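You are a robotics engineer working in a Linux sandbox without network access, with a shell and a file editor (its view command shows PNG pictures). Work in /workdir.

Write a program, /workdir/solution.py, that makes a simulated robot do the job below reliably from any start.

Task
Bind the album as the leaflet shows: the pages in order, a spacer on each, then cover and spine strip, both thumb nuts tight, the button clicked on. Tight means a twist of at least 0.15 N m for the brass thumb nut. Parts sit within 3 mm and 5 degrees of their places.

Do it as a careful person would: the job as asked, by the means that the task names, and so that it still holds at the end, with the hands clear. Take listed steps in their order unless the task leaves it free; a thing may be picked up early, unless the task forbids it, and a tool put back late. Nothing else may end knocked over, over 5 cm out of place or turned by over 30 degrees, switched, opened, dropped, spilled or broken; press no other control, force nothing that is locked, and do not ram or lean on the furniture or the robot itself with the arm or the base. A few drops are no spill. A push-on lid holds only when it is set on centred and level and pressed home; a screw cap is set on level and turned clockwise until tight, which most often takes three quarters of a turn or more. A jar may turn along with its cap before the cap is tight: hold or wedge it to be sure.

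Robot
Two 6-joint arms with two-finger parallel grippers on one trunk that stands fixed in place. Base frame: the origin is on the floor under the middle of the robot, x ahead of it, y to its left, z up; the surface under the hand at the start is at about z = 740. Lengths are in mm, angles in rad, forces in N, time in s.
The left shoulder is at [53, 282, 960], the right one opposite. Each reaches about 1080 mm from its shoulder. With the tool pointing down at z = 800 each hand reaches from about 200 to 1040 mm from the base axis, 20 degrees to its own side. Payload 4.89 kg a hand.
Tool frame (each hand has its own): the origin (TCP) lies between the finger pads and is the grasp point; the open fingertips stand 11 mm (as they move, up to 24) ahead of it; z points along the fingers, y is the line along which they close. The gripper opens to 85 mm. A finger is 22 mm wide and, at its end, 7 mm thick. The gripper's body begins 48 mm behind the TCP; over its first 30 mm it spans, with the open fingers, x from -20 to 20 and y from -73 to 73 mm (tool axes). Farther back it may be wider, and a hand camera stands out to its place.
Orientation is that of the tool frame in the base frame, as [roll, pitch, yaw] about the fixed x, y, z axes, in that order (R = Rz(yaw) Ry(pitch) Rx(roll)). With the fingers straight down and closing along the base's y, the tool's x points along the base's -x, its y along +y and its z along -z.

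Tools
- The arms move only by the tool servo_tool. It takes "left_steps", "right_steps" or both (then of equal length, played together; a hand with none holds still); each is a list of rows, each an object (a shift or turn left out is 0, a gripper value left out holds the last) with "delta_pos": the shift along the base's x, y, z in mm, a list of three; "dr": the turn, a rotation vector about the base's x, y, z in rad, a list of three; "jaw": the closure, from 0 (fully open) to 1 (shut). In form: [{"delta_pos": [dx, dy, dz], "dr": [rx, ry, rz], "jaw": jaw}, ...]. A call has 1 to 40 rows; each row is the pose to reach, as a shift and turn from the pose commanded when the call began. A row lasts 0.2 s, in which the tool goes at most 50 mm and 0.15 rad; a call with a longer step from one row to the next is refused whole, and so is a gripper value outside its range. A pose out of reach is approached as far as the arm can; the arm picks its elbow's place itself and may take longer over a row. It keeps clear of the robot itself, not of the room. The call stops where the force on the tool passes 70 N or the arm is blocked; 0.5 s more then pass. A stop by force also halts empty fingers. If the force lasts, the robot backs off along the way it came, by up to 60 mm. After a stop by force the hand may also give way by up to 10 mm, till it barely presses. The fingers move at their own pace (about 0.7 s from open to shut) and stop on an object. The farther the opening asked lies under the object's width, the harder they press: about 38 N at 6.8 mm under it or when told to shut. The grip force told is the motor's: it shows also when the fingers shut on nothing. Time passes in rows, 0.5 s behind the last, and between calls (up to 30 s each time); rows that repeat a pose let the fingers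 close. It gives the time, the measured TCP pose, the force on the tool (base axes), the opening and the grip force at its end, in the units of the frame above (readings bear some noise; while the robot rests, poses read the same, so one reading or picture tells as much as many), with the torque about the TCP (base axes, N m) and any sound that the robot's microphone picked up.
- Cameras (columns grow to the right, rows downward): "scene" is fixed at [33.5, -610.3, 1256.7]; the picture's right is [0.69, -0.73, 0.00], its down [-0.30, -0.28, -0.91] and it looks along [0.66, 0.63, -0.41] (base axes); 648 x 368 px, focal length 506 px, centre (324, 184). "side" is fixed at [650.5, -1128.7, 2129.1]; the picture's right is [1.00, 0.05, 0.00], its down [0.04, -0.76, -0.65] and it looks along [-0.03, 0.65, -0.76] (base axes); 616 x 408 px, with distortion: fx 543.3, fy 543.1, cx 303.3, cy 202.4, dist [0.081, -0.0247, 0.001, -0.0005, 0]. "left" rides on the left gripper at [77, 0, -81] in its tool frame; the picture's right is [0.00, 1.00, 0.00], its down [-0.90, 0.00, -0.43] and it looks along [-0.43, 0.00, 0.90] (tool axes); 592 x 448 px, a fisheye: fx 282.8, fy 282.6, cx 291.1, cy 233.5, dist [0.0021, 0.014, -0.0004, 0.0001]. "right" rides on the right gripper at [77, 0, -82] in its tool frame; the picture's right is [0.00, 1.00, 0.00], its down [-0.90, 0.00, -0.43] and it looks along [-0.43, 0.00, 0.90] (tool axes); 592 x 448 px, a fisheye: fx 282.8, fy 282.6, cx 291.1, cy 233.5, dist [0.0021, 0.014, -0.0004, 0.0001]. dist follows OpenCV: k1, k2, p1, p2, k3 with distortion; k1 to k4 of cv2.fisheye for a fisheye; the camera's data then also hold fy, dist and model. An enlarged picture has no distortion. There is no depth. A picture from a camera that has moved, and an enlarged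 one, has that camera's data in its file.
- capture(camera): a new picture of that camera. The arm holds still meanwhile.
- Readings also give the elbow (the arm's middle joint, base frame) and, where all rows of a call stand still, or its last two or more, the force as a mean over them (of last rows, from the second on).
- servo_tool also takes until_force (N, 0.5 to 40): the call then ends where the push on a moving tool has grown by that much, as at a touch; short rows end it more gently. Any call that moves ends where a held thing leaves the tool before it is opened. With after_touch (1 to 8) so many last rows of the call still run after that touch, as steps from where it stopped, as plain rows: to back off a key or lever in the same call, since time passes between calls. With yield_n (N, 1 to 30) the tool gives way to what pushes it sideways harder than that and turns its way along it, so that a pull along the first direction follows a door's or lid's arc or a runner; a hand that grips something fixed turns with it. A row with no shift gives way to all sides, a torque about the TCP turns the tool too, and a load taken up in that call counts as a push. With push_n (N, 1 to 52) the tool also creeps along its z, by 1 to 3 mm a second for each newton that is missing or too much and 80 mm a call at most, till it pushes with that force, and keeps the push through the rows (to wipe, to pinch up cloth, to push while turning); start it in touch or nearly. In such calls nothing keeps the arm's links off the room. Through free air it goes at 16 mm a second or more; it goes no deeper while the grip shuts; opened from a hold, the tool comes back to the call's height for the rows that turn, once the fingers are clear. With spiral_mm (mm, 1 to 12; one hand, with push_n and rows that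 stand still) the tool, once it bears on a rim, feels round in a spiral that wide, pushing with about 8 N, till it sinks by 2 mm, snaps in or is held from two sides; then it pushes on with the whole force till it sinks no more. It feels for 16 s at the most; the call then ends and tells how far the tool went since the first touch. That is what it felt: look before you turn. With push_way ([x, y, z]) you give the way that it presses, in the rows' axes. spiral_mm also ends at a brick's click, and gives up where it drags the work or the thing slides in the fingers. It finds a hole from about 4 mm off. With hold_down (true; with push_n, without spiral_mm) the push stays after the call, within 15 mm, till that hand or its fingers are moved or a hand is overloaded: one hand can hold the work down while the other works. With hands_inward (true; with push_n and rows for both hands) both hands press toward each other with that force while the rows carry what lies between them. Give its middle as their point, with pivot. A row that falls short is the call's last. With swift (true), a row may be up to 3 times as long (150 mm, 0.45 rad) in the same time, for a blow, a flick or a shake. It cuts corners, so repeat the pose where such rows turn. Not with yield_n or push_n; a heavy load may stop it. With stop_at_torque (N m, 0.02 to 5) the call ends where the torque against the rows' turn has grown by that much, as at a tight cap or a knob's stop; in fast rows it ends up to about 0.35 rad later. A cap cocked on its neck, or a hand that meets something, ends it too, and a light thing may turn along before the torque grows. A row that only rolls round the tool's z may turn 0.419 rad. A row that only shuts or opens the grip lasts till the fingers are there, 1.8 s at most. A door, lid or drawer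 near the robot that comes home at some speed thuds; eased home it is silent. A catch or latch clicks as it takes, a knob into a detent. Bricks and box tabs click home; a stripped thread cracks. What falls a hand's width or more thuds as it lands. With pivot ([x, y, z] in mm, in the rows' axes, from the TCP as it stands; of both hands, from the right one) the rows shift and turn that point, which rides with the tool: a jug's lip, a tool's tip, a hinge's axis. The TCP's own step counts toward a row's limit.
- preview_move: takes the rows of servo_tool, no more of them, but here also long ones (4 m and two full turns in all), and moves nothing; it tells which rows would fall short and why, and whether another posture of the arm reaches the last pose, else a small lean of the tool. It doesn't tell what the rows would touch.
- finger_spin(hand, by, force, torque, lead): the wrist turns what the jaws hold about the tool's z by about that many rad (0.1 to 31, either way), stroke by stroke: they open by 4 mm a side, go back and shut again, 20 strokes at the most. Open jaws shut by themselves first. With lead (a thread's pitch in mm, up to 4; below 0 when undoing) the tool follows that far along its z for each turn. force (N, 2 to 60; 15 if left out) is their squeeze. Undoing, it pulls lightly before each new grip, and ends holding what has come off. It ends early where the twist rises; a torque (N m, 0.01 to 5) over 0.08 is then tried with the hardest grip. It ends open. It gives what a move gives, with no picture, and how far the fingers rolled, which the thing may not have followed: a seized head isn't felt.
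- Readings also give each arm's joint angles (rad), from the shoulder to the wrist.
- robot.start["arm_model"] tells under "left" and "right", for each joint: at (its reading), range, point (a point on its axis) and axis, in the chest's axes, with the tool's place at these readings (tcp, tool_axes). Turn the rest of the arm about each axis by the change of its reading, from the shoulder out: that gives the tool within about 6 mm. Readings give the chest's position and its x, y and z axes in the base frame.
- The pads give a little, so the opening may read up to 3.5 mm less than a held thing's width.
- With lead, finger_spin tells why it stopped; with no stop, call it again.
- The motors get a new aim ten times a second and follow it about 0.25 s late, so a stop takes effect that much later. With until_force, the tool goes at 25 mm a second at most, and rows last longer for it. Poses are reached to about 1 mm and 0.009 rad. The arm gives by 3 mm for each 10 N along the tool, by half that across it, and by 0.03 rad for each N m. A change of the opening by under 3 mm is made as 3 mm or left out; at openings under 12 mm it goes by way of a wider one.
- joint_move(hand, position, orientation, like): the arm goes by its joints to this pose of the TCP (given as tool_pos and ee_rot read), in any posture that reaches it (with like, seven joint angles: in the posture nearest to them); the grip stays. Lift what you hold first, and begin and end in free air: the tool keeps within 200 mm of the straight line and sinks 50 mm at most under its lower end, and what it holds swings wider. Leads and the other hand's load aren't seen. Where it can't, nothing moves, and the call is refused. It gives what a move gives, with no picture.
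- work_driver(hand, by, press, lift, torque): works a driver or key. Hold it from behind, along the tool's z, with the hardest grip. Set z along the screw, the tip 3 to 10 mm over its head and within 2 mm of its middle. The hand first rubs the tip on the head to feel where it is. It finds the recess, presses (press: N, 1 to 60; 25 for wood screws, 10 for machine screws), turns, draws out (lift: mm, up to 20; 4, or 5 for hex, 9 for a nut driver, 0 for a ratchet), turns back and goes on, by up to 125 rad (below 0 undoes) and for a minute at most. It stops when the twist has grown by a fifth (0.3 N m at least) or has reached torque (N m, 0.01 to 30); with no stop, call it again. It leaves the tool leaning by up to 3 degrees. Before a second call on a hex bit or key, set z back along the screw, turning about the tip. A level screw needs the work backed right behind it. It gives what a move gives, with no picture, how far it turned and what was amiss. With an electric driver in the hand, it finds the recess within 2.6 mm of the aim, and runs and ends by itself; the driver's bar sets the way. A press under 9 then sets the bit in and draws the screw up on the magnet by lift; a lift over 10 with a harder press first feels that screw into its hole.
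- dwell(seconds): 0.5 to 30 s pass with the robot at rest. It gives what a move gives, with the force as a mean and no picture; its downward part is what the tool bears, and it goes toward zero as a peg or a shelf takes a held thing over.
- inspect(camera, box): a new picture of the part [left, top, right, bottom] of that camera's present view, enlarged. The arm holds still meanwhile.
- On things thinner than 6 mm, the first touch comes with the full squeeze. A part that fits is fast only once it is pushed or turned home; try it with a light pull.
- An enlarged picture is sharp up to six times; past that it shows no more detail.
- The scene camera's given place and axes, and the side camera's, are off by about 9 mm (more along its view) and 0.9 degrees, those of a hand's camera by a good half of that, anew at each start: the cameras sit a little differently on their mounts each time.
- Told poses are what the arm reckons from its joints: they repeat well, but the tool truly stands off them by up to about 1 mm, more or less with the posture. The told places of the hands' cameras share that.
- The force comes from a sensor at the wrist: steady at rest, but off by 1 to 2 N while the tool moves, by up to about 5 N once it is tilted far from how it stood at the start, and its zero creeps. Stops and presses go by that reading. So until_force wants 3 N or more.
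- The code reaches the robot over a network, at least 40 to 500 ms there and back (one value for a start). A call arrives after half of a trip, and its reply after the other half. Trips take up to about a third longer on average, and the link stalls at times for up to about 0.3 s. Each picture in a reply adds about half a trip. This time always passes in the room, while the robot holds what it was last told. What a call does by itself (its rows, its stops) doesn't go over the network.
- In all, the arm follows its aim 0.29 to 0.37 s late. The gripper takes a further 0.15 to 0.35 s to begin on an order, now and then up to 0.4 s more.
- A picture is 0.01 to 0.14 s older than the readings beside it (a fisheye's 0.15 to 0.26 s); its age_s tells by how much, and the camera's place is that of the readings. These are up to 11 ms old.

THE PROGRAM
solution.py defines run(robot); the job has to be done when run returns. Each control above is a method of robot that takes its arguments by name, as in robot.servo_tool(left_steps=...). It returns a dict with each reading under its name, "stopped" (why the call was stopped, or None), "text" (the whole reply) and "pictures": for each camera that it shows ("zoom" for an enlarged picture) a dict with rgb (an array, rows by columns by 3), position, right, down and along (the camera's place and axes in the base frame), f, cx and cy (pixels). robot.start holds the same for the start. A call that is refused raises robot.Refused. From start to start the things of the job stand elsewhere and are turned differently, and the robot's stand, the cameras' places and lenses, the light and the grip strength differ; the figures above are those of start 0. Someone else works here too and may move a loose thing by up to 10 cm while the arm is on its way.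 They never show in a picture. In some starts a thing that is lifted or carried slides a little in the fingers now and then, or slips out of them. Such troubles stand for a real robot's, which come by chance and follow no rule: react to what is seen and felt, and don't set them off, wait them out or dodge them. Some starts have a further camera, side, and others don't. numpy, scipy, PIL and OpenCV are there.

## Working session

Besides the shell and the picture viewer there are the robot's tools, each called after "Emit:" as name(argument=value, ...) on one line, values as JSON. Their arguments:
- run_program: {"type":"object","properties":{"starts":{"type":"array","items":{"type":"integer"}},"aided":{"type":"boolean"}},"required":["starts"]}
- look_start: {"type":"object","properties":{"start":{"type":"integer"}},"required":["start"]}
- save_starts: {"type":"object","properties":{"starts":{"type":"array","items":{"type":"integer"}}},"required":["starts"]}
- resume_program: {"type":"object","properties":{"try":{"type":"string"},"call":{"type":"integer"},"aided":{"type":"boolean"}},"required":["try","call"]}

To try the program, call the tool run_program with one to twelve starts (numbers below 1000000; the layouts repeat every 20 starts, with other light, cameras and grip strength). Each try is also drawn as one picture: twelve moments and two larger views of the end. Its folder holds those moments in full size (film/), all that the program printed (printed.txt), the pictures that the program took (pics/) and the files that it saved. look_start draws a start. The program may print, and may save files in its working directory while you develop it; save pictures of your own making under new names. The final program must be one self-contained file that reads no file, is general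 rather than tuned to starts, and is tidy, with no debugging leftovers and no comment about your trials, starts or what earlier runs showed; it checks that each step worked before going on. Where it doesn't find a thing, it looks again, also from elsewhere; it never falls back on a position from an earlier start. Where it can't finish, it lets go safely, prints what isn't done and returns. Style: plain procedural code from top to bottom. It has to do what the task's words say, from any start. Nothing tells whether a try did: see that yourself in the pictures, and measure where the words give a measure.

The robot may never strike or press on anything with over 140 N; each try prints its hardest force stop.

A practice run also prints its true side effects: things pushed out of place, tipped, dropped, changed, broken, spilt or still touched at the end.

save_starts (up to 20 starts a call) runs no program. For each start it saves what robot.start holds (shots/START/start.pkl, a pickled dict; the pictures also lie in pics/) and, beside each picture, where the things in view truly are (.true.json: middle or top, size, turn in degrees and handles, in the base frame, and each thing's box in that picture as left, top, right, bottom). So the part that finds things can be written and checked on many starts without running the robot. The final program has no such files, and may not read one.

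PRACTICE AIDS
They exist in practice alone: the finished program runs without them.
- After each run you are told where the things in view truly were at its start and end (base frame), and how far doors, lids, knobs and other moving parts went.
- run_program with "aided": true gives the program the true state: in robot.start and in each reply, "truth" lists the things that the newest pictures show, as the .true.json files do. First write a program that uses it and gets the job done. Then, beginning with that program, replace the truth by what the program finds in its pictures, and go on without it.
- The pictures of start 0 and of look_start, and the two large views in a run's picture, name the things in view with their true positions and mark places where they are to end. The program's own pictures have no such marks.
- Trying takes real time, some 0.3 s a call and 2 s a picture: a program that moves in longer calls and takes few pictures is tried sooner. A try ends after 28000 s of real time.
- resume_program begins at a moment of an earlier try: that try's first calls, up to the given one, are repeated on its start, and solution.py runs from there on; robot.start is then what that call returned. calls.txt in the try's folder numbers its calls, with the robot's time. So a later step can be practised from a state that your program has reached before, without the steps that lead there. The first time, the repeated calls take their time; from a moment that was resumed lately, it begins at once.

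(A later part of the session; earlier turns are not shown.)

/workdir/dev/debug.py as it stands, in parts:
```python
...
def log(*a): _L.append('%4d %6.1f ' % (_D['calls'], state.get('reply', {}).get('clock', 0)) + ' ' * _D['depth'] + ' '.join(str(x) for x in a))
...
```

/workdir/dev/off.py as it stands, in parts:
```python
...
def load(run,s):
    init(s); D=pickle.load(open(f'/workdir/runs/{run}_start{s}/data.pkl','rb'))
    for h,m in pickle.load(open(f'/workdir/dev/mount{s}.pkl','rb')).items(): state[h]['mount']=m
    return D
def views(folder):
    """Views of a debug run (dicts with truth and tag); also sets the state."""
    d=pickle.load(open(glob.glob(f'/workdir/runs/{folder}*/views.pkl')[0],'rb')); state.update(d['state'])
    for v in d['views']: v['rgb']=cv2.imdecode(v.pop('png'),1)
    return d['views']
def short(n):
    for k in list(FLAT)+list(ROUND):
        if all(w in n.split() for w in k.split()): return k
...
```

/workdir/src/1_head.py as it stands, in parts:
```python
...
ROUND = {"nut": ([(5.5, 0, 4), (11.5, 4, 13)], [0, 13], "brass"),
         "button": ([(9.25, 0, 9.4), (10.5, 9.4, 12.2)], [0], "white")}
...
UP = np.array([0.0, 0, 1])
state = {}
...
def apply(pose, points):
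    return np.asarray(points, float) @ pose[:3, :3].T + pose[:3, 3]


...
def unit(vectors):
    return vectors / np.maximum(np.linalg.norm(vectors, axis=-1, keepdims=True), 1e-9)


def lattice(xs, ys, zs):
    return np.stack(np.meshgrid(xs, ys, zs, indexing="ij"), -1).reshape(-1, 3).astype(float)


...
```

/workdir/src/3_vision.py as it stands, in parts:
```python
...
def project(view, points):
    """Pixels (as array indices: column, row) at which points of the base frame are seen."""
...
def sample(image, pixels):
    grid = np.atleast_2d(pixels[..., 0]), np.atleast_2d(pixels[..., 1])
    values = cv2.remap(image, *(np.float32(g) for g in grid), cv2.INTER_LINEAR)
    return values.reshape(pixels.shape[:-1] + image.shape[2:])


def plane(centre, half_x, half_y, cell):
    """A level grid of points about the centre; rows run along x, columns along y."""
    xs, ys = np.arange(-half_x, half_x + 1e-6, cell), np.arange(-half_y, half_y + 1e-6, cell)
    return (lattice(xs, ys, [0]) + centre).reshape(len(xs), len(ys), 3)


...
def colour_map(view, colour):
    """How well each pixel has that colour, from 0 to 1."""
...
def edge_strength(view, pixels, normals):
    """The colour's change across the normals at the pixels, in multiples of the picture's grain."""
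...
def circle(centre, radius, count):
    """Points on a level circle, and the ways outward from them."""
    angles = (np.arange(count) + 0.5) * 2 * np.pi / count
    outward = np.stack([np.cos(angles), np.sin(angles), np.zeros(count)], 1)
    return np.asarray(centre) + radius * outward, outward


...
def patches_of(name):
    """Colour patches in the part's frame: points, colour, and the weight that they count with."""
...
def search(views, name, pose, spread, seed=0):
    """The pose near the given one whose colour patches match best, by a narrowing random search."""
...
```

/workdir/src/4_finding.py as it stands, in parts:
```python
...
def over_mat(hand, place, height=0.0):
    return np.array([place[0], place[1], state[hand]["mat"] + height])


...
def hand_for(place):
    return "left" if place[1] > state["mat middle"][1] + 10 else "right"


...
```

```bash
cd /workdir; ls runs | tail -13
```

```text
013_start1
014_start22
014_start23
014_start24
014_start25
014_start26
014_start27
014_start28
014_start30
014_start32
014_start33
014_start34
014_start35
```

```bash
cd /workdir; for s in 23 34; do echo == $s; awk '/>> fasten/{c++} c>=2' runs/014_start$s/log.txt | grep -v "measure_round v[0-9]* nut" | head -26 | cut -c1-170; done
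```

```text
== 23
 334  757.1 >> fasten  nut [-40.  19.  43.]
 337  761.7  sightings v108 nut 0.84@755,285,749 0.80@755,301,749 0.79@783,151,749 0.79@707,285,749
 339  763.9  sightings v109 nut 0.82@660,-61,749 0.82@544,-61,749 0.80@808,-65,749
 341  767.2  measure_round (v110) second post = (<[602.97 -30.48 761.22] [-0. -0. -0.]>,1.00)
 343  770.7   measure_round (v111) nut = (<[750.32 284.41 760.73] [ 0.7 89.6 23.6]>,0.21)
 343  770.7   measure_round (v111) nut = (<[750.63 314.2 761.04] [-124.1 90. 171.2]>,0.33)
 343  770.7   measure_round (v111) nut = (<[745.61 285.19 772.73] [ 1.3 88.6 23.4]>,0.25)
 343  770.7   measure_round (v111) nut = (<[745.54 303.63 772.77] [ -1.6 88.4 -23. ]>,0.24)
 343  770.7   measure_round (v111) nut = (<[734.45 289.92 804.69] [ 0.2 89.2 0.2]>,0.27)
 343  770.7   measure_round (v111) nut = (<[735.93 307.9 804.67] [-0.6 86. 96.2]>,0.29)
 343  770.7   measure_round (v111) nut = (<[731.94 295.9 810.67] [-0.2 88.4 0.2]>,0.28)
 343  770.7   measure_round (v111) nut = (<[753.14 306.9 751.76] [ -2.6 90. -23.9]>,0.28)
 343  770.7   measure_round (v111) nut = (<[763.48 279.84 751.87] [179.5 89.4 -10.3]>,0.33)
 343  770.7  recognise v111 nut [755.4 286. 749.4] = None
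 346  778.7  measure_round (v112) second post = (<[602.34 -30.09 761.37] [ 0. -0. 0.]>,0.91)
 348  781.0   measure_round (v113) nut = (<[660.25 -63.65 760.57] [178.3 89.5 -92.5]>,0.47)
 348  781.0   measure_round (v113) nut = (<[652.63 -44.06 772.61] [ -1.2 89.5 -93.2]>,0.55)
 348  781.0   measure_round (v113) nut = (<[636.33 -57.87 804.95] [-3. 89.3 86.6]>,0.63)
 348  781.0   measure_round (v113) nut = (<[634.17 -58.03 811.01] [-3.3 88.9 86.8]>,0.68)
 348  781.0   measure_round (v113) nut = (<[657.12 -43.66 751.09] [178.9 88.1 85.9]>,0.67)
 348  781.0  recognise v113 nut [660.6 -61.5 749.2] = None
 350  784.9   measure_round (v114) nut = (<[540.78 -50.84 760.15] [ -1.6 89.2 -92.2]>,0.43)
 350  784.9   measure_round (v114) nut = (<[538.2 -50.64 772.28] [ -2.8 89.3 -93.2]>,0.72)
 350  784.9   measure_round (v114) nut = (<[528.75 -63.19 805.04] [177.2 88.6 -93.3]>,0.55)
 350  784.9   measure_round (v114) nut = (<[544.24 -63.92 751.65] [177.4 89.3 -93.1]>,0.50)
 350  784.9  recognise v114 nut [544.6 -61.5 749.2] = <[538.2 -50.64 772.28] [ -2.8 89.3 -93.2]>
== 34
 354  716.4 >> fasten  nut [-40.  19.  43.]
 356  719.1  sightings v115 nut 0.79@704,284,748 0.78@658,302,748 0.78@494,0,748 0.77@686,138,748
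 358  720.9  sightings v116 nut 0.80@611,-60,748 0.80@495,-62,748 0.74@771,-136,748 0.73@707,-280,748
 360  723.9  measure_round (v117) second post = (<[552.92 -30.38 761.05] [-0. -0. -0.]>,1.00)
 362  725.9   measure_round (v118) nut = (<[605.43 -57.01 760.25] [ 180. 89.6 -106.2]>,0.41)
 362  725.9   measure_round (v118) nut = (<[603.99 -58.06 772.03] [-179.8 87. 96. ]>,0.43)
 362  725.9   measure_round (v118) nut = (<[594.63 -65.59 804.09] [ 1.7 88.3 94.3]>,0.69)
 362  725.9   measure_round (v118) nut = (<[587.38 -65.89 809.61] [ 0.7 88.2 93.9]>,0.41)
 362  725.9   measure_round (v118) nut = (<[615.44 -64.29 751.42] [177.7 87.6 -93.8]>,0.58)
 362  725.9  recognise v118 nut [611. -61. 748.7] = None
 364  729.6   measure_round (v119) nut = (<[493.53 -50.9 759.86] [ -2.6 88.9 -93.2]>,0.73)
 364  729.6   measure_round (v119) nut = (<[490.98 -52.48 773.72] [-179.5 1.2 -180. ]>,0.43)
 364  729.6   measure_round (v119) nut = (<[477.32 -46.78 803.76] [ 0.1 89. -11.8]>,0.53)
 364  729.6   measure_round (v119) nut = (<[494.68 -64.11 751.29] [178.2 88.8 -92.9]>,0.26)
 364  729.6  recognise v119 nut [495. -63. 748.7] = <[493.53 -50.9 759.86] [ -2.6 88.9 -93.2]>
 364  729.6      truth nut [593.0, -11.0] 795.0 yaw 113.0 tilt 0
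 366  733.7  free_place v120 = [ 552.9 -330.4 748.7]
 370  741.2  grip right nut = False
 371  743.0  !! RETRY nut [495.2 -75.9 806.5]
 373  746.7  sightings v122 nut 0.86@599,-144,748 0.85@599,83,748 0.83@633,93,792 0.81@599,101,748 0.81@599,-162,748
 375  748.6   measure_round (v123) nut = (<[481.74 -20.07 803.95] [-179.6 89.7 -0.6]>,0.51)
 375  748.6   measure_round (v123) nut = (<[480.43 -61.56 804.53] [176.6 86.6 -93.8]>,0.58)
 375  748.6   measure_round (v123) nut = (<[495.01 -52.87 761.33] [-178.5 -0.7 180. ]>,0.35)
 375  748.6   measure_round (v123) nut = (<[490.51 -52.15 773.58] [-179.3 0.5 -180. ]>,0.39)
 375  748.6   measure_round (v123) nut = (<[483.19 -52.8 750.95] [ 0.4 87.4 -0.5]>,0.51)
 375  748.6  recognise v123 nut [483.6 -56.9 792.7] = <[480.43 -61.56 804.53] [176.6 86.6 -93.8]>
```

```bash
cd /workdir; grep -h "recognise v[0-9]* \(nut\|button\)" -A1 runs/014_*/log.txt | grep -v "^--" | head -0; for s in 22 23 24 25 26 27 28 30 32 33 34 35; do python3 - <<EOF
import re
L=open('/workdir/runs/014_start$s/log.txt').read().split('\n')
o=[]
for i,l in enumerate(L):
    m=re.search(r'recognise (v\d+) (nut|button) .* = <\[(.*?)\] \[(.*?)\]>',l)
    if m:
        p=[float(x) for x in m[3].split()]
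        sup=[re.search(r'>,([\d.]+)\)',k)[1] for k in L[max(0,i-16):i] if 'measure_round '+m[1]+' ' in k and m[3].split()[0] in k]
        t=re.search(r'truth \w+ \[(.*?)\]',L[i+1]); 
        d=sum((float(a)-b)**2 for a,b in zip(t[1].split(','),p))**.5 if t else 99
        o.append('%s%s %s%s'%(m[2][0],m[1],sup[-1] if sup else '?','' if d<8 else ' FALSE'))
print($s,'; '.join(o))
EOF
done
```

```text
22 nv110 ?; nv119 ?; bv128 ?
23 nv102 ?; nv114 ? FALSE; nv118 ? FALSE; nv129 ? FALSE; nv133 ? FALSE; nv140 ? FALSE; nv145 ? FALSE; nv150 ? FALSE; nv155 ? FALSE
24 nv127 ?; nv136 ?; bv145 ?
25 nv103 ?; nv113 ? FALSE; nv118 ?; bv127 ?
26 nv107 ?; nv116 ?; bv125 ?
27 nv102 ?; nv111 ?; bv120 ?
28 nv107 ?; nv116 ?; nv120 ?; nv124 ?; nv128 ?; nv132 ?; nv136 ?; bv145 ?
30 nv105 ?; nv114 ?; nv118 ?; bv127 ?
32 nv103 ?; nv112 ?; bv121 ?
33 nv101 ?; nv110 ? FALSE; nv114 ? FALSE; nv119 ? FALSE; nv123 ? FALSE; nv127 ? FALSE; nv131 ? FALSE; nv136 ? FALSE; nv154 ? FALSE
34 nv109 ?; nv119 ? FALSE; nv123 ? FALSE; nv127 ? FALSE; nv131 ? FALSE; nv137 ? FALSE; nv142 ? FALSE; nv146 ? FALSE; nv150 ? FALSE
35 nv102 ?; nv111 ?; nv115 ?; bv124 ?
```

```bash
cd /workdir; cat dev/mont.py; cat > /tmp/a.py <<'EOF'
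exec(open('/workdir/dev/off.py').read())
ims=[]
for r,ns in (('014_start23',(109,114,102)),('014_start34',(116,119,109)),('014_start33',(108,110,101))):
    V_=views(r); ims+=[cv2.resize(V_[n]['rgb'],(592,448)) for n in ns]
im=np.vstack([np.hstack(ims[i:i+3]) for i in (0,3,6)]); cv2.imwrite('/tmp/m1.png',im[...,::-1])
EOF
python3 /tmp/a.py
```

```text
import sys
from PIL import Image, ImageDraw
import os
def mont(files, out, cols=2, scale=1.0, label=True):
    ims=[Image.open(f).convert('RGB') if isinstance(f,str) else Image.fromarray(f) for f in files]
    W=max(i.size[0] for i in ims); H=max(i.size[1] for i in ims)
    rows=(len(ims)+cols-1)//cols
    M=Image.new('RGB',(W*cols,H*rows))
    for i,im in enumerate(ims):
        M.paste(im,((i%cols)*W,(i//cols)*H))
    if scale!=1: M=M.resize((int(M.size[0]*scale),int(M.size[1]*scale)),Image.LANCZOS)
    d=ImageDraw.Draw(M)
    for i,f in enumerate(files):
        if label: d.text(((i%cols)*W*scale+2,(i//cols)*H*scale+2),os.path.basename(f) if isinstance(f,str) else str(i),fill=(255,0,255))
    M.save(out)
if __name__=='__main__':
    mont(sys.argv[4:],sys.argv[1],int(sys.argv[2]),float(sys.argv[3]))
```

View /tmp/m1.png

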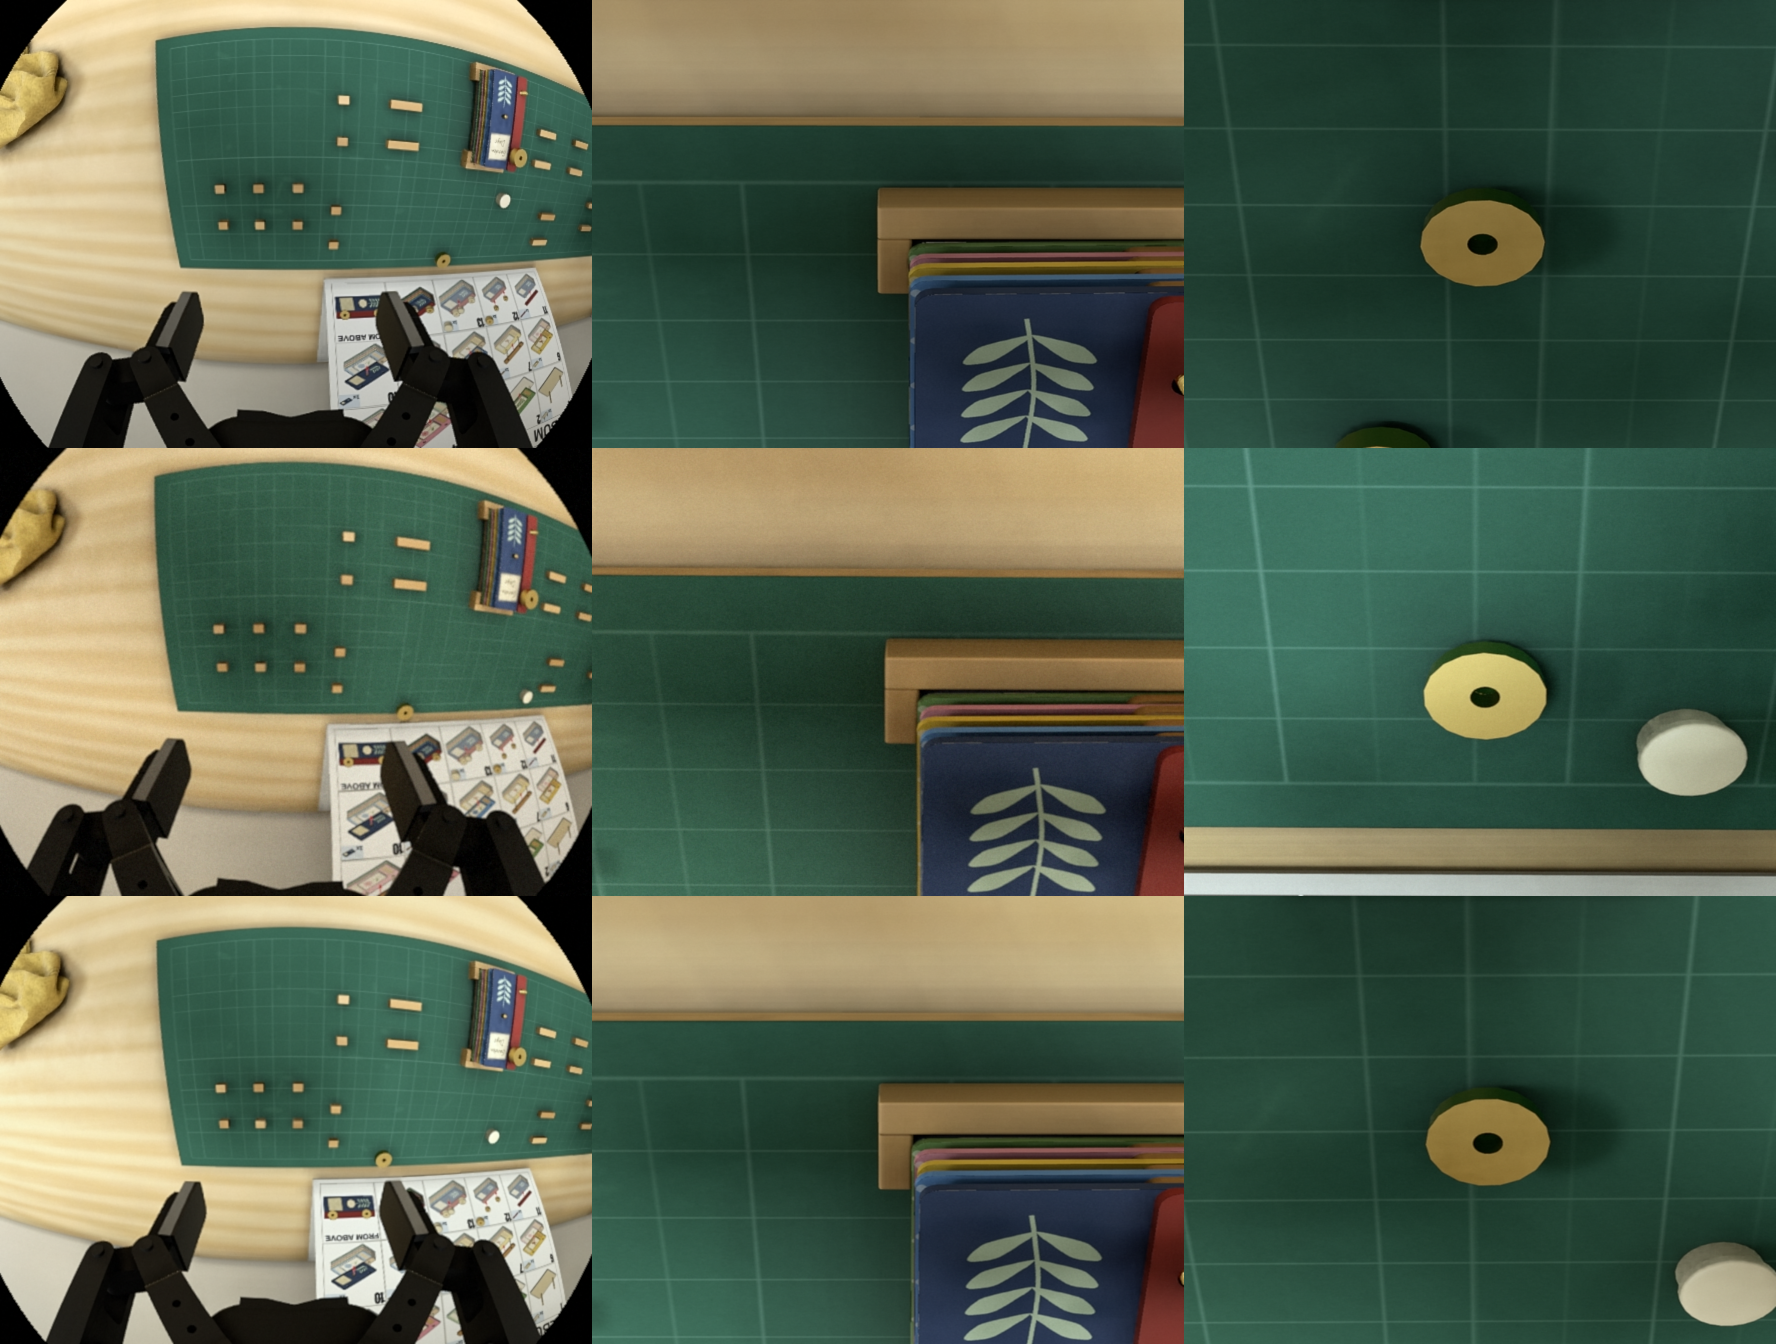

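```bash
cd /workdir; awk '/>> fasten/{c++} c==2' runs/014_start28/log.txt | grep -v "second post\|sightings" | cut -c1-190 | head -62; for s in 30 35; do echo == $s; grep -B5 "RETRY nut" runs/014_start$s/log.txt | cut -c1-200; done
```

```text
 350  641.4 >> fasten  nut [-40.  19.  43.]
 359  651.0   measure_round (v116) nut = (<[656.26 -73.11 748.77] [-0.1 -0.1 0. ]>,0.95)
 359  651.0  recognise v116 nut [656.7 -73.5 749.3] = <[656.26 -73.11 748.77] [-0.1 -0.1 0. ]>
 359  651.0      truth nut [656.0, -73.0] 749.0 yaw 180.0 tilt 0
 365  659.9  grip right nut = True
 366  659.9     * servo_tool right {} [656.3, -73.2, 843.7] F [-0.2, 0.1, -0.8] w 14.1 0.1 ['stopped in row 4 (right hand): the held thing left the tool; the commanded pose is now the measur
 366  661.6  set_on right nut = None
 368  664.3  !! RETRY nut [656.3 -73.2 843.7]
 374  669.8   measure_round (v120) nut = (<[630.65 -31.45 804.65] [ -0.8 87.4 -59.8]>,0.38)
 374  669.8   measure_round (v120) nut = (<[654.35 -36.64 761.91] [-179.8 0.4 180. ]>,0.71)
 374  669.8   measure_round (v120) nut = (<[603.54 -53.55 760.75] [ 0.9 87.5 -85.1]>,0.56)
 374  669.8   measure_round (v120) nut = (<[649.21 -37.18 774.18] [-176.2 -2.3 179.9]>,0.59)
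 374  669.8   measure_round (v120) nut = (<[628.4 -31.96 810.62] [ -0.4 86.5 -59.1]>,0.41)
 374  669.8   measure_round (v120) nut = (<[656.87 -36.45 755.31] [-179.9 -0.2 -180. ]>,0.44)
 374  669.8   measure_round (v120) nut = (<[606.82 -53.87 751.76] [ 0.5 88.1 -84.9]>,0.51)
 374  669.8  recognise v120 nut [643.8 -44.4 793.3] = <[654.35 -36.64 761.91] [-179.8 0.4 180. ]>
 374  669.8      truth nut [654.0, -37.0] 749.0 yaw -169.0 tilt 180
 376  674.2  free_place v121 = [ 552.3 -330.8 749.3]
 383  687.1  grip right nut = True
 384  687.1     * servo_tool right {} [654.5, -36.2, 834.0] F [-0.4, 0.8, 0.3] w 12.5 0.1 ['stopped in row 4 (right hand): the held thing left the tool; the commanded pose is now the measure
 384  688.4  tip_over right nut <[ 0.08 -0.08 15.66] [ 0. -0.4 0. ]> [ 552.3 -330.8 749.3] = None
 386  691.1  !! RETRY nut [654.5 -36.2 834. ]
 390  694.2   measure_round (v124) nut = (<[653.34 -36.95 761.84] [-179.9 0.1 180. ]>,0.70)
 390  694.2   measure_round (v124) nut = (<[648.1 -37.08 773.91] [-178.3 -3.9 179.9]>,0.63)
 390  694.2   measure_round (v124) nut = (<[631.45 -45.4 804.63] [-0.8 87.9 72.8]>,0.43)
 390  694.2   measure_round (v124) nut = (<[632.33 -42.83 810.66] [-179.5 88.6 -72.4]>,0.43)
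 390  694.2   measure_round (v124) nut = (<[655.57 -36.88 755.99] [-178.7 0.7 -180. ]>,0.44)
 390  694.2  recognise v124 nut [652.9 -38.4 749.3] = <[653.34 -36.95 761.84] [-179.9 0.1 180. ]>
 390  694.2      truth nut [654.0, -37.0] 749.0 yaw -163.0 tilt 180
 392  698.2  free_place v125 = [ 552.3 -330.8 749.3]
 399  708.8  grip right nut = True
 405  721.5     * servo_tool right {'until_force': 4} [552.2, -311.7, 772.5] F [2.5, -0.2, -1.2] w 21.1 22.9 ['stopped in row 9 ']
 406  725.6  tip_over right nut <[-0.06 -0.08 15.71] [ 0. -0.1 0. ]> [ 552.3 -330.8 749.3] = None
 407  727.0  !! RETRY nut [ 552.2 -311.7  772.5]
 411  732.5   measure_round (v128) nut = (<[ 551.94 -341.73 761.9 ] [180. 0.1 180. ]>,0.70)
 411  732.5   measure_round (v128) nut = (<[ 546.6 -341.82 773.96] [-179.9 -4.2 180. ]>,0.59)
 411  732.5   measure_round (v128) nut = (<[ 526.89 -349.21 804.59] [-1.1 88.3 73. ]>,0.53)
 411  732.5   measure_round (v128) nut = (<[ 523.79 -348.62 810.42] [-0.3 86.5 72.5]>,0.48)
 411  732.5   measure_round (v128) nut = (<[ 554.26 -341.72 755.81] [-179.5 0.1 -180. ]>,0.43)
 411  732.5  recognise v128 nut [ 550.1 -342. 749.3] = <[ 551.94 -341.73 761.9 ] [180. 0.1 180. ]>
 411  732.5      truth nut [552.0, -342.0] 749.0 yaw -67.0 tilt 180
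 413  736.0  free_place v129 = [ 528.3 -282.8 749.3]
 420  746.6  grip right nut = True
 426  756.7     * servo_tool right {'until_force': 4} [528.6, -263.5, 771.3] F [2.4, 0.0, -1.8] w 21.1 22.5 ['stopped in row 10']
 427  761.0  tip_over right nut <[-2.53 -0.13 16.38] [ 0. 24. 0.]> [ 528.3 -282.8 749.3] = None
 428  762.5  !! RETRY nut [ 528.6 -263.5  771.3]
 432  768.0   measure_round (v132) nut = (<[ 528.65 -275.61 761.23] [ -2. 89.4 -94. ]>,0.95)
 432  768.0  recognise v132 nut [ 528.1 -283.6 749.3] = <[ 528.65 -275.61 761.23] [ -2. 89.4 -94. ]>
 432  768.0      truth nut [529.0, -282.0] 745.0 yaw -1.0 tilt 90
 434  770.3  free_place v133 = [ 552.3 -338.8 749.3]
 441  782.5  grip right nut = True
 447  791.4     * servo_tool right {'until_force': 4} [552.4, -320.1, 770.8] F [2.5, -0.2, -1.5] w 21.1 22.3 ['stopped in row 9 ']
 448  795.9  tip_over right nut <[-5.91 0.08 24.18] [180. 65.3 180. ]> [ 552.3 -338.8 749.3] = None
 449  797.4  !! RETRY nut [ 552.4 -320.1  770.8]
 453  802.6   measure_round (v136) nut = (<[ 532.42 -330.82 804.58] [ 0.9 87.8 -73.4]>,0.44)
 453  802.6   measure_round (v136) nut = (<[ 552.33 -339.93 749.06] [-0. -0.3 0. ]>,0.94)
 453  802.6  recognise v136 nut [ 542.5 -336.5 793.3] = <[ 552.33 -339.93 749.06] [-0. -0.3 0. ]>
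 453  802.6      truth nut [552.0, -340.0] 749.0 yaw -23.0 tilt 0
 459  812.3  grip right nut = True
 463  819.8    measure_round (v138) nut = (<[512.14 -11.08 814.54] [0.1 0.5 0. ]>,0.89)
 463  819.8   measure_held right nut = <[ 0.44 0.12 28.56] [180. -0.5 180. ]>
 465  821.1     * servo_tool right {'until_force': 4} [512.7, -11.5, 828.7] F [-0.2, -0.2, 0.6] w 21.1 21.8 ['stopped in row 7 ']
== 30
 355  763.4  recognise v114 nut [ 853.6 -187.4 748.9] = <[ 855.82 -187.43 748.29] [-0. -0. 0.]>
 355  763.4      truth nut [856.0, -187.0] 749.0 yaw 102.0 tilt 0
 361  774.9  grip right nut = True
 362  774.9     * servo_tool right {} [855.8, -187.0, 843.6] F [0.6, 1.4, 0.5] w 11.5 0.1 ['stopped in row 4 (right hand): the held thing left the tool; the commanded pose is now the measured one']
 362  776.9  set_on right nut = None
 364  779.8  !! RETRY nut [ 855.8 -187.   843.6]
== 35
 343  660.3  recognise v111 nut [773.2 1.2 749.8] = <[772.74 -0.16 749.49] [-0.2 -0.2 0. ]>
 343  660.3      truth nut [772.0, 0.0] 749.0 yaw 45.0 tilt 0
 349  669.6  grip right nut = True
 350  669.6     * servo_tool right {} [773.1, -0.1, 844.4] F [0.4, -0.4, -0.4] w 14.1 0.1 ['stopped in row 4 (right hand): the held thing left the tool; the commanded pose is now the measured one']
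 350  671.4  set_on right nut = None
 352  674.3  !! RETRY nut [773.1  -0.1 844.4]
```

```bash
cd /workdir; for s in 22 24 26 28 30; do echo == $s; grep -B5 -A5 "RETRY \(spacer\|blue\)" runs/014_start$s/log.txt | grep -v "sightings\|measure_round\|recognise\|^--" | cut -c1-150 | sed 's/servo_tool//; s/  */ /g' | head -18; done
```

```text
== 22
 247 410.6 measure_flat (v83) spacer = (<[553.41 -11.85 794.69] [-0.2 -0. 0. ]>,0.89)
 247 410.6 measure_held right spacer = <[ 0.27 0.07 20.21] [-180. -0.2 179.9]>
 248 413.2 thread right 7 = True
 251 416.6 measure_flat (v84) spacer = (<[553.66 -11.99 792.84] [ 0.2 -0.3 0.1]>,0.95)
 251 416.6 !! RETRY spacer [553.6 -11.9 814.9]
 258 427.0 measure_flat (v87) spacer = (<[553.74 -12.83 794.02] [-1.3 0.4 -0.2]>,0.94)
 258 427.0 truth spacer [554.0, -12.0] 793.0 yaw -90.0 tilt 0
== 24
 262 396.9 measure_flat (v88) spacer = (<[653.68 -10.96 795.95] [-0.2 -0.1 -0.2]>,0.80)
 262 396.9 measure_held right spacer = <[ 0.13 0.05 19.25] [ 180. -0.8 -179.9]>
 263 399.4 thread right 7 = True
 266 402.6 measure_flat (v89) spacer = (<[653.95 -10.85 792.99] [ 0.2 0.9 -0.1]>,0.80)
 266 402.6 !! RETRY spacer [653.6 -11. 815.3]
 273 412.6 measure_flat (v92) spacer = (<[653.83 -11.39 793.09] [ 0.2 0.4 -0. ]>,0.93)
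 273 412.6 truth spacer [655.0, -11.0] 793.0 yaw -90.0 tilt 0
 284 427.2 measure_flat (v95) spacer = (<[653.04 -11.43 794.12] [0.1 0.1 0. ]>,0.85)
 284 427.2 measure_held left spacer = <[ 0.69 0.14 22.57] [-180. -0.6 180. ]>
 285 429.5 thread left 7 = True
 288 432.6 measure_flat (v96) spacer = (<[653.51 -11.58 792.02] [0.2 1. 0. ]>,0.82)
 288 432.6 !! RETRY spacer [653.6 -11.7 814.5]
 292 436.9 measure_flat (v98) spacer = (<[653.85 -11.67 792.81] [ 0.2 -0.2 0. ]>,0.96)
 292 436.9 truth spacer [655.0, -11.0] 793.0 yaw -90.0 tilt 0
 298 446.4 grip left spacer = True
 303 451.6 measure_flat (v101) spacer = (<[653.14 -11.77 794.45] [ 0.1 -0.1 0.1]>,0.91)
 303 451.6 measure_held left spacer = <[ 0.78 0.18 22.35] [-180. -0.5 179.9]>
 304 453.7 thread left 7 = True
== 26
 227 402.3 grip left blue page = True
 231 408.2 measure_flat (v80) blue page = (<[551.63 -29.49 816.49] [ 0.4 -0. -0. ]>,0.88)
 231 408.2 measure_held left blue page = <[ 0.41 -0.02 15.51] [-180. 0.2 -179.8]>
 233 409.8 * left {'until_force': 4} [552.5, -29.6, 807.0] F [-0.6, 1.0, 0.3] w 44.8 0.0 ['stopped in row 7 (left hand): the held thin
 233 411.7 thread left 6 = False
 235 415.3 !! RETRY blue page [552.5 -29.6 807. ]
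 242 426.8 measure_flat (v83) blue page = (<[551.97 -29.71 783.06] [-0.3 0.2 0.1]>,0.99)
 242 426.8 truth blue page [553.0, -29.0] 783.0 yaw -90.0 tilt 0
== 28
 247 349.3 measure_flat (v83) spacer = (<[554.04 -10.31 795.45] [ 0.7 -0.5 -0.3]>,0.86)
 247 349.3 measure_held right spacer = <[ 0.32 0.13 20.15] [ 180. -0.3 -179.9]>
 248 351.3 thread right 7 = True
 251 354.2 measure_flat (v84) spacer = (<[554.22 -10.2 793.53] [ 0.3 -0.1 -0.3]>,0.95)
 251 354.2 !! RETRY spacer [554.1 -10.5 815.7]
 255 357.8 measure_flat (v86) spacer = (<[553.93 -10.42 794.45] [ 0.1 0. -0.3]>,0.96)
 255 357.8 truth spacer [554.0, -11.0] 793.0 yaw -90.0 tilt 0
 261 366.6 grip right spacer = True
== 30
 209 356.6 truth blue page [678.0, 195.0] 759.0 yaw -90.0 tilt 0
 215 368.4 grip left blue page = True
 217 369.9 * left {} [652.7, -30.1, 834.8] F [0.3, 0.0, -0.2] w 42.7 0.1 ['stopped in row 10 (left hand): the held thing left the tool
 217 372.9 thread left 6 = False
 219 375.9 !! RETRY blue page [652.7 -30.1 834.8]
 226 387.7 measure_flat (v76) blue page = (<[652.56 -26.98 804.65] [ 9.4 0.1 -0.2]>,0.71)
 226 387.7 measure_flat (v76) blue page = (<[653.09 10.58 806.62] [ 0.7 0.6 179.4]>,0.47)
 226 387.7 measure_flat (v76) blue page = (<[644.64 -39.57 787.26] [ 1.2 -5.3 -24.7]>,0.39)
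 226 387.7 measure_flat (v76) blue page = (<[652.95 10.45 807.25] [ 0.3 0.2 179.6]>,0.44)
 226 387.7 measure_flat (v76) blue page = (<[664.99 -43.92 803.48] [ 0.9 0.5 -120.5]>,0.33)
 226 387.7 truth blue page [653.0, -24.0] 783.0 yaw -90.0 tilt 32
 232 410.3 grip right blue page = False
 233 411.6 !! RETRY blue page [652.3 -29.6 820.1]
 239 419.4 measure_flat (v80) blue page = (<[652.97 -30.06 783.51] [ 0. 0.1 -0.4]>,0.98)
 239 419.4 truth blue page [653.0, -30.0] 783.0 yaw -90.0 tilt 0
```

```bash
cd /workdir; cat > /tmp/a.py <<'EOF'
exec(open('/workdir/dev/off.py').read())
for r in sorted(glob.glob('/workdir/runs/014*')+glob.glob('/workdir/runs/008*')):
    r=os.path.basename(r); V_=views(r+'/..'+'/'+r+'/.') if 0 else None
    d=pickle.load(open(f'/workdir/runs/{r}/views.pkl','rb')); state.update(d['state'])
    out={}
    for v in d['views'][::3]:
        v['rgb']=cv2.imdecode(v.pop('png'),1); h=v['hand']; v['camera']=v['tool']@state[h]['mount']
        colour_map(v,'mat'); H,S,B=v['hsv']
        def st(pts):
            px=project(v,pts)
            if (px<3).any() or (px>np.array(H.shape[::-1])-3).any(): return None
            b=sample(B,px)
            if b.min()<0.6: return None
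            return np.median(sample(H,px)),np.median(sample(S,px)),np.median(b),sample(v['glare'],px).mean()
        for t in v['truth']:
            if 'nut' in t['name'] and t['tilt']<5:
                s=st(circle([*t['centre'][:2],t['foot_top_z'][1]],6.5,16)[0])
                if s: out.setdefault(('nut',h),[]).append(s)
        s=st(apply(state[h]['album'],lattice([-65],np.arange(-26,27,4),[3])))
        if s: out.setdefault(('jig',h),[]).append(s)
    print(r[4:],' | '.join('%s%s H%s S%.2f'%(k[0],k[1][0],np.round(np.percentile(np.array(x)[:,0],[3,50,97])).astype(int),np.median(np.array(x)[:,1])) for k,x in sorted(out.items(),key=lambda e:e[0][::-1])))
EOF
python3 /tmp/a.py; cat dev/align.py | head -40
```

```text
start0 jigl H[34 39 53] S0.34 | nutl H[43 45 63] S0.48 | jigr H[ 33  34 217] S0.41 | nutr H[40 41 44] S0.55
start1 jigl H[28 38 43] S0.33 | nutl H[ 42  45 129] S0.48 | jigr H[ 33  35 215] S0.42 | nutr H[40 43 45] S0.54
start11 jigl H[34 54 59] S0.29 | nutl H[41 47 59] S0.36 | jigr H[ 33  36 218] S0.41 | nutr H[40 44 47] S0.51
start9 jigl H[25 31 49] S0.38 | nutl H[35 42 89] S0.41 | jigr H[ 30  35 221] S0.41 | nutr H[40 42 81] S0.54
start22 jigl H[32 36 54] S0.34 | nutl H[ 38  41 105] S0.49 | jigr H[ 34  36 218] S0.39 | nutr H[42 44 46] S0.51
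start23 jigl H[ 35  39 125] S0.35 | nutl H[23 46 60] S0.49 | jigr H[34 35 83] S0.43 | nutr H[41 41 42] S0.55
start24 jigl H[ 34  35 194] S0.31 | nutl H[40 44 53] S0.49 | jigr H[34 34 90] S0.44 | nutr H[38 40 43] S0.59
start25 jigl H[43 48 81] S0.25 | nutl H[ 45  59 101] S0.36 | jigr H[ 46  49 215] S0.37 | nutr H[39 51 59] S0.54
start26 jigl H[ 35  38 149] S0.32 | nutl H[42 44 45] S0.49 | jigr H[ 31  33 221] S0.41 | nutr H[40 41 43] S0.55
start27 jigl H[ 26  34 196] S0.37 | nutl H[41 42 67] S0.49 | jigr H[ 34  35 120] S0.43 | nutr H[ 41  43 147] S0.56
start28 jigl H[33 35 37] S0.37 | nutl H[35 44 49] S0.43 | jigr H[ 32  33 221] S0.43 | nutr H[38 40 43] S0.54
start30 jigl H[ 32  35 191] S0.34 | nutl H[ 41  43 194] S0.45 | jigr H[33 34 37] S0.44 | nutr H[38 42 43] S0.53
start32 jigl H[25 43 52] S0.31 | nutl H[43 49 65] S0.45 | jigr H[ 39  39 211] S0.37 | nutr H[43 48 49] S0.50
start33 jigl H[30 34 51] S0.36 | nutl H[40 42 61] S0.47 | jigr H[ 34  36 222] S0.40 | nutr H[42 44 44] S0.52
start34 jigl H[ 36  40 143] S0.33 | nutl H[42 45 46] S0.49 | jigr H[ 36  37 218] S0.43 | nutr H[43 44 45] S0.52
start35 jigl H[ 33  36 159] S0.37 | nutl H[42 43 60] S0.50 | jigr H[ 31  32 147] S0.43 | nutr H[37 40 42] S0.57
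import sys,re,glob,numpy as np
np.set_printoptions(precision=2,suppress=True,linewidth=200)
def vec(l): return np.array(re.search(r'<\[([^\]]*)\]',l).group(1).split(),float)
for f in sorted(glob.glob(f'/workdir/runs/{sys.argv[1]}*/log.txt')):
    rows={'left':[],'right':[]}; H=[]
    for l in open(f):
        if 'measure_round' in l and 'posts' in l: posts=vec(l)
        if 'measure_flat' in l: P=vec(l)
        if ' grip ' in l: H=[]
        if 'measure_held' in l: H.append(vec(l)); W=19 if ('spacer' in l or 'strip' in l) else 0
        if ' thread ' in l and 'True' in l:
            e=(P-posts-[0,W,0])[:2]; dh=(H[-1]-H[-2])[:2]*[-1,1]
            rows['left' if 'left' in l else 'right'].append([*(e-dh),*dh])
    for h,r in rows.items():
        if r: r=np.array(r); print(f.split('/')[-2],h,'track x',r[:,0],'y',r[:,1],'dheld x',r[:,2])
```

```bash
cd /workdir; cat >> dev/off.py <<'EOF'
def lazy(run):
    """Undecoded views of a run plus its log; dec(v) makes one usable."""
    d=pickle.load(open(f'/workdir/runs/{run}/views.pkl','rb')); state.update(d['state'])
    return d['views'], open(f'/workdir/runs/{run}/log.txt').read().split('\n')
def dec(v):
    v=dict(v); v['rgb']=cv2.imdecode(v.pop('png'),1); return v
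def allruns(*pre): return sorted(os.path.basename(r) for p in pre for r in glob.glob(f'/workdir/runs/{p}*'))
EOF
cat > /tmp/a.py <<'EOF'
exec(open('/workdir/dev/off.py').read())
def rim_map(view, name, grid):
    radius,_,top=ROUND[name][0][-1]
    shares=[]
    for point, way in zip(*circle(UP*top, radius, 20)):
        pixels = project(view, grid + point)
        along = unit(project(view, grid + point + np.cross(UP, way)) - pixels)
        s = edge_strength(view, pixels, along[..., ::-1]*[1,-1]) - 2*edge_strength(view, pixels, along)
        shares.append(np.clip(s/3-0.3, 0, 1))
    return np.mean(shares, 0)
for r in allruns('014','008'):
    V_,L=lazy(r); out=[]
    seen=[re.search(r'sightings v(\d+) (nut|button)',l) for l in L]; seen=[(int(m[1]),m[2]) for m in seen if m]
    for n in [seen[0][0],seen[1][0]]:
        v=dec(V_[n]); h=v['hand']
        span, below = v["camera"][2, 3] - state[h]["mat"], v["tool"][:3, 3] - [20, 0, 0]
        grid=plane(over_mat(h, below, 0), 0.7 * span, span, 2)
        for name in ROUND:
            t0=time.time(); rim=rim_map(v,name,grid); dt=time.time()-t0
            px=project(v,grid+UP*10); blob=0
            for p,c,w in patches_of(name):
                k=np.zeros((21,21),np.float32); ce=np.rint(p/2).astype(int)+10; np.add.at(k,(ce[:,0],ce[:,1]),w/len(p))
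                blob=blob+cv2.filter2D(sample(colour_map(v,c),px),-1,k)
            tot=blob+rim; free=np.ones(tot.shape,bool); o=[]
            for t in v['truth']:
                if name in t['name']:
                    near=np.linalg.norm(grid[...,:2]-t['centre'][:2],axis=2); free&=near>14
                    if hand_for(t['centre'])==h and (near<5).any():
                        i=np.argmax(np.where(near<5,tot,-9)); o.append('%d+%d'%(100*blob.flat[i],100*rim.flat[i]))
            i=np.argmax(np.where(free,tot,-9)); out.append('%s%s %s /%d+%d'%(h[0],name[0],','.join(o),100*blob.flat[i],100*rim.flat[i]))
    print(r[9:],' | '.join(out))
print(dt)
EOF
python3 /tmp/a.py; python3 dev/align.py 014 | cut -c10-150
```

```text
0 ln 98+100 /64+100 | lb 99+100 /18+100 | rn 95+100 /82+53 | rb  /60+70
1 ln 98+100,99+100 /63+100 | lb 99+100 /40+81 | rn  /80+62 | rb  /68+57
11 ln 99+100 /55+100 | lb  /70+100 | rn 99+100 /66+67 | rb 98+100 /60+74
9 ln  /85+54 | lb  /69+56 | rn 96+100,96+100 /56+100 | rb 100+100 /49+91
22 ln 98+100 /75+54 | lb 83+100 /46+82 | rn 96+100 /84+62 | rb  /66+58
23 ln  /77+58 | lb 99+100 /43+88 | rn 96+100,78+80 /76+65 | rb  /68+65
24 ln  /76+55 | lb 99+100 /52+63 | rn 99+100,85+100 /82+62 | rb  /66+64
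25 ln 61+100 /71+53 | lb  /57+100 | rn 99+100 /78+68 | rb 81+100 /74+57
26 ln 94+100 /66+100 | lb 97+100 /40+75 | rn 99+100 /58+100 | rb  /63+61
27 ln  /68+62 | lb 96+100 /40+77 | rn 98+100,95+100 /81+64 | rb  /68+60
28 ln  /73+60 | lb  /40+72 | rn 99+100,99+100 /82+54 | rb 96+100 /66+54
30 ln  /54+100 | lb 99+100 /54+63 | rn 98+100,89+100 /79+62 | rb  /66+72
32 ln 97+100 /69+56 | lb  /48+75 | rn 99+100 /83+58 | rb 99+100 /69+69
33 ln  /33+100 | lb 98+100 /56+59 | rn 81+81,97+100 /82+52 | rb  /63+70
34 ln 98+100 /75+49 | lb 99+100 /40+83 | rn 74+77 /79+55 | rb  /67+56
35 ln  /81+52 | lb  /15+100 | rn 96+100,99+100 /69+70 | rb 99+100 /64+63
0.250734806060791
22 left track x [ 0.09 -0.04 -0.26  0.07  0.16] y [ 0.12 -0.06 -0.26 -0.15 -0.11] dheld x [-0.07 -0.01 -0.02 -0.07  0.5 ]
22 right track x [ 0.1   0.06  0.04  0.45  0.41 -0.02] y [ 0.11  0.6  -0.04 -0.54 -0.31 -0.09] dheld x [-0.07 -0.05  0.71 -0.12 -0.37  0.25]
23 left track x [ 0.16  0.09 -0.15 -0.48] y [-0.16 -0.03 -0.05 -0.48] dheld x [-0.15 -0.16 -0.01 -0.11]
23 right track x [ 0.35  0.06 -0.26 -0.06 -0.64  0.21] y [ 0.33 -0.29  0.17  0.17 -0.07  0.11] dheld x [0.26 0.11 1.18 0.41 0.42 0.38]
24 left track x [-0.2   0.25  0.16 -0.28 -0.05  0.17 -0.05] y [-0.03  0.14  0.01  0.12 -0.28 -0.52 -0.21] dheld x [-0.07 -0.07 -0.12 -0.07 -0
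24 right track x [-0.03  0.23 -0.65  0.08  0.11 -0.03] y [-0.44  0.29 -0.11 -0.07  0.17 -0.01] dheld x [ 0.11 -0.13 -0.3   0.12  0.09  0.07]
25 left track x [ 0.1  -0.21  0.36 -0.01] y [-0.54  0.19  0.08 -0.29] dheld x [-0.11 -0.02 -0.11 -0.15]
25 right track x [0.72 0.01 0.46 0.03 0.28 0.25] y [ 0.36 -0.19  0.33  0.49 -0.09 -0.29] dheld x [0.25 0.28 1.01 0.28 0.12 0.63]
26 left track x [ 0.18 -0.3   0.04] y [-0.14 -0.11 -0.36] dheld x [-0.15 -0.08 -0.03]
26 right track x [ 0.33 -0.05  0.39 -0.22 -0.41 -0.39] y [-0.01  0.25 -0.13 -0.4  -0.49  0.28] dheld x [-0.16 -0.02  1.08  0.49  0.56  0.36]
27 left track x [ 0.53  0.16 -0.58 -0.02] y [0.01 0.12 0.15 0.17] dheld x [-0.04 -0.09 -0.02 -0.08]
27 right track x [ 0.12  0.09  0.7  -0.06  0.31  0.31] y [ 0.48 -0.19  0.49 -0.14  0.08 -0.14] dheld x [-0.    0.01  0.26  0.46  0.54  0.14]
28 left track x [ 0.61  0.   -0.27 -0.48] y [-0.15  0.33  0.03  0.1 ] dheld x [ 0.11 -0.   -0.06 -0.03]
28 right track x [ 0.46 -0.2   0.56  0.53  0.61  0.09  0.19] y [ 0.17  0.06 -0.07  0.6  -0.17  0.12 -0.19] dheld x [ 0.33 -0.01  0.6   0.03  
30 left track x [-0.01  0.73  0.2 ] y [ 0.16  0.59 -0.42] dheld x [-0.17 -0.04 -0.13]
30 right track x [-0.04  0.24  0.44  0.44  0.79  0.6 ] y [ 0.4   0.24 -0.08 -0.09  0.08  0.16] dheld x [ 0.23 -0.01  0.34  0.39 -0.03 -0.04]
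32 left track x [ 0.29  0.16  0.4  -0.09] y [-0.36 -0.38  0.03 -0.32] dheld x [ 0.09 -0.03 -0.05 -0.  ]
32 right track x [ 0.02  0.01 -0.32  0.26 -1.14 -0.17] y [-0.22  0.01  0.37 -0.27 -0.25 -0.25] dheld x [-0.06 -0.15  0.43  0.29  0.52  0.35]
33 left track x [ 0.04  0.09  0.28 -0.12] y [-0.55 -0.02  0.16 -0.27] dheld x [-0.05 -0.01 -0.04  0.01]
33 right track x [ 0.31 -0.24  0.16  0.3   0.07  0.01] y [ 0.07 -0.1  -0.06  0.2   0.26  0.08] dheld x [0.17 0.17 0.03 0.21 0.38 0.52]
34 left track x [0.38 0.38 0.36 0.21] y [-0.51  0.16 -0.22 -0.  ] dheld x [-0.02 -0.09 -0.15 -0.1 ]
34 right track x [-0.83 -0.47 -0.34 -0.12 -1.14 -0.1 ] y [-0.61 -0.25 -0.23 -0.04  0.14 -0.28] dheld x [-0.2  -0.21  0.75  0.29 -0.06  0.38]
35 left track x [ 0.48 -0.22 -0.04 -0.46] y [ 0.11 -0.02 -0.51  0.38] dheld x [ 0.13 -0.1  -0.05 -0.03]
35 right track x [ 0.46  0.25 -0.17 -0.09 -0.21 -0.04] y [0.11 0.3  0.03 0.38 0.12 0.23] dheld x [0.37 0.11 1.15 0.58 0.25 0.33]
```

```bash
cd /workdir; cat > /tmp/a.py <<'EOF'
exec(open('/workdir/dev/off.py').read())
for r in allruns('014','008'):
    V_,L=lazy(r); first={}; odd=[]
    for v in V_[:4]:
        for t in v['truth']: first.setdefault(short(t['name']),set()).add(tuple(t['centre'][:2]))
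    retry=False
    for l in L:
        if '>>' in l: retry=False
        if 'RETRY' in l: retry=True
        m=re.search(r'truth (.*) \[(.*), (.*)\]',l)
        if m and not retry and min([np.hypot(float(m[2])-a,float(m[3])-b) for a,b in first.get(m[1],[(0,0)])])>3: odd.append(l[17:].strip())
    shut=[float(x) for l in L for x in re.findall(r"push_n.* w -?[0-3]\.\d+ ([\d.]+)",l)]
    held=[(m[1][:5],m[2].split()) for m in (re.search(r'measure_held \w+ (.*) = <\[(.*?)\]',l) for l in L) if m]
    slid=[(n,p) for n,p in held if abs(float(p[0]))>1.5]
    snap=[re.search(r"push_n': (\d+)",l)[1] for l in L if 'snap' in l and 'push_n' in l]
    print(r[9:],'None:',sum('recognise' in l and 'None' in l and 'nut' not in l for l in L),'shut',max(shut or [0]),'snap',snap,odd[:3],slid[:4])
EOF
python3 /tmp/a.py; grep -h "heard" runs/014*/log.txt | sed 's/.*heard/heard/' | cut -c1-60 | sort | uniq -c; grep -h "finger_spin" runs/014*/log.txt | grep -o "stopped.*" | sort | uniq -c
```

```text
0 None: 0 shut 0 snap ['8'] [] []
1 None: 0 shut 0 snap ['25'] [] []
11 None: 0 shut 0 snap ['25', '25'] ['truth nut [548.0, -106.0] 749.0 yaw 89.0 tilt 0'] []
9 None: 1 shut 0 snap ['38', '38', '38', '38', '38', '38', '38', '38'] [] []
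22 None: 0 shut 32.0 snap ['25'] [] []
23 None: 0 shut 0 snap [] ['truth nut [643.0, -11.0] 796.0 yaw -118.0 tilt 0'] []
24 None: 0 shut 30.2 snap ['25'] [] []
25 None: 0 shut 26.2 snap ['12'] ['truth nut [593.0, -11.0] 795.0 yaw 42.0 tilt 0'] []
26 None: 1 shut 26.9 snap ['25'] [] []
27 None: 0 shut 27.0 snap ['25'] [] []
28 None: 0 shut 28.1 snap ['38'] [] []
30 None: 0 shut 26.1 snap ['25'] [] []
32 None: 0 shut 24.8 snap ['25'] [] []
33 None: 0 shut 0 snap [] ['truth nut [643.0, -11.0] 795.0 yaw -146.0 tilt 0'] []
34 None: 0 shut 0 snap [] ['truth nut [593.0, -11.0] 795.0 yaw 113.0 tilt 0'] []
35 None: 0 shut 27.3 snap ['25'] [] []
      9 heard: snap']
     42 stopped: the twist at the wrist rose to the torque asked for']
```

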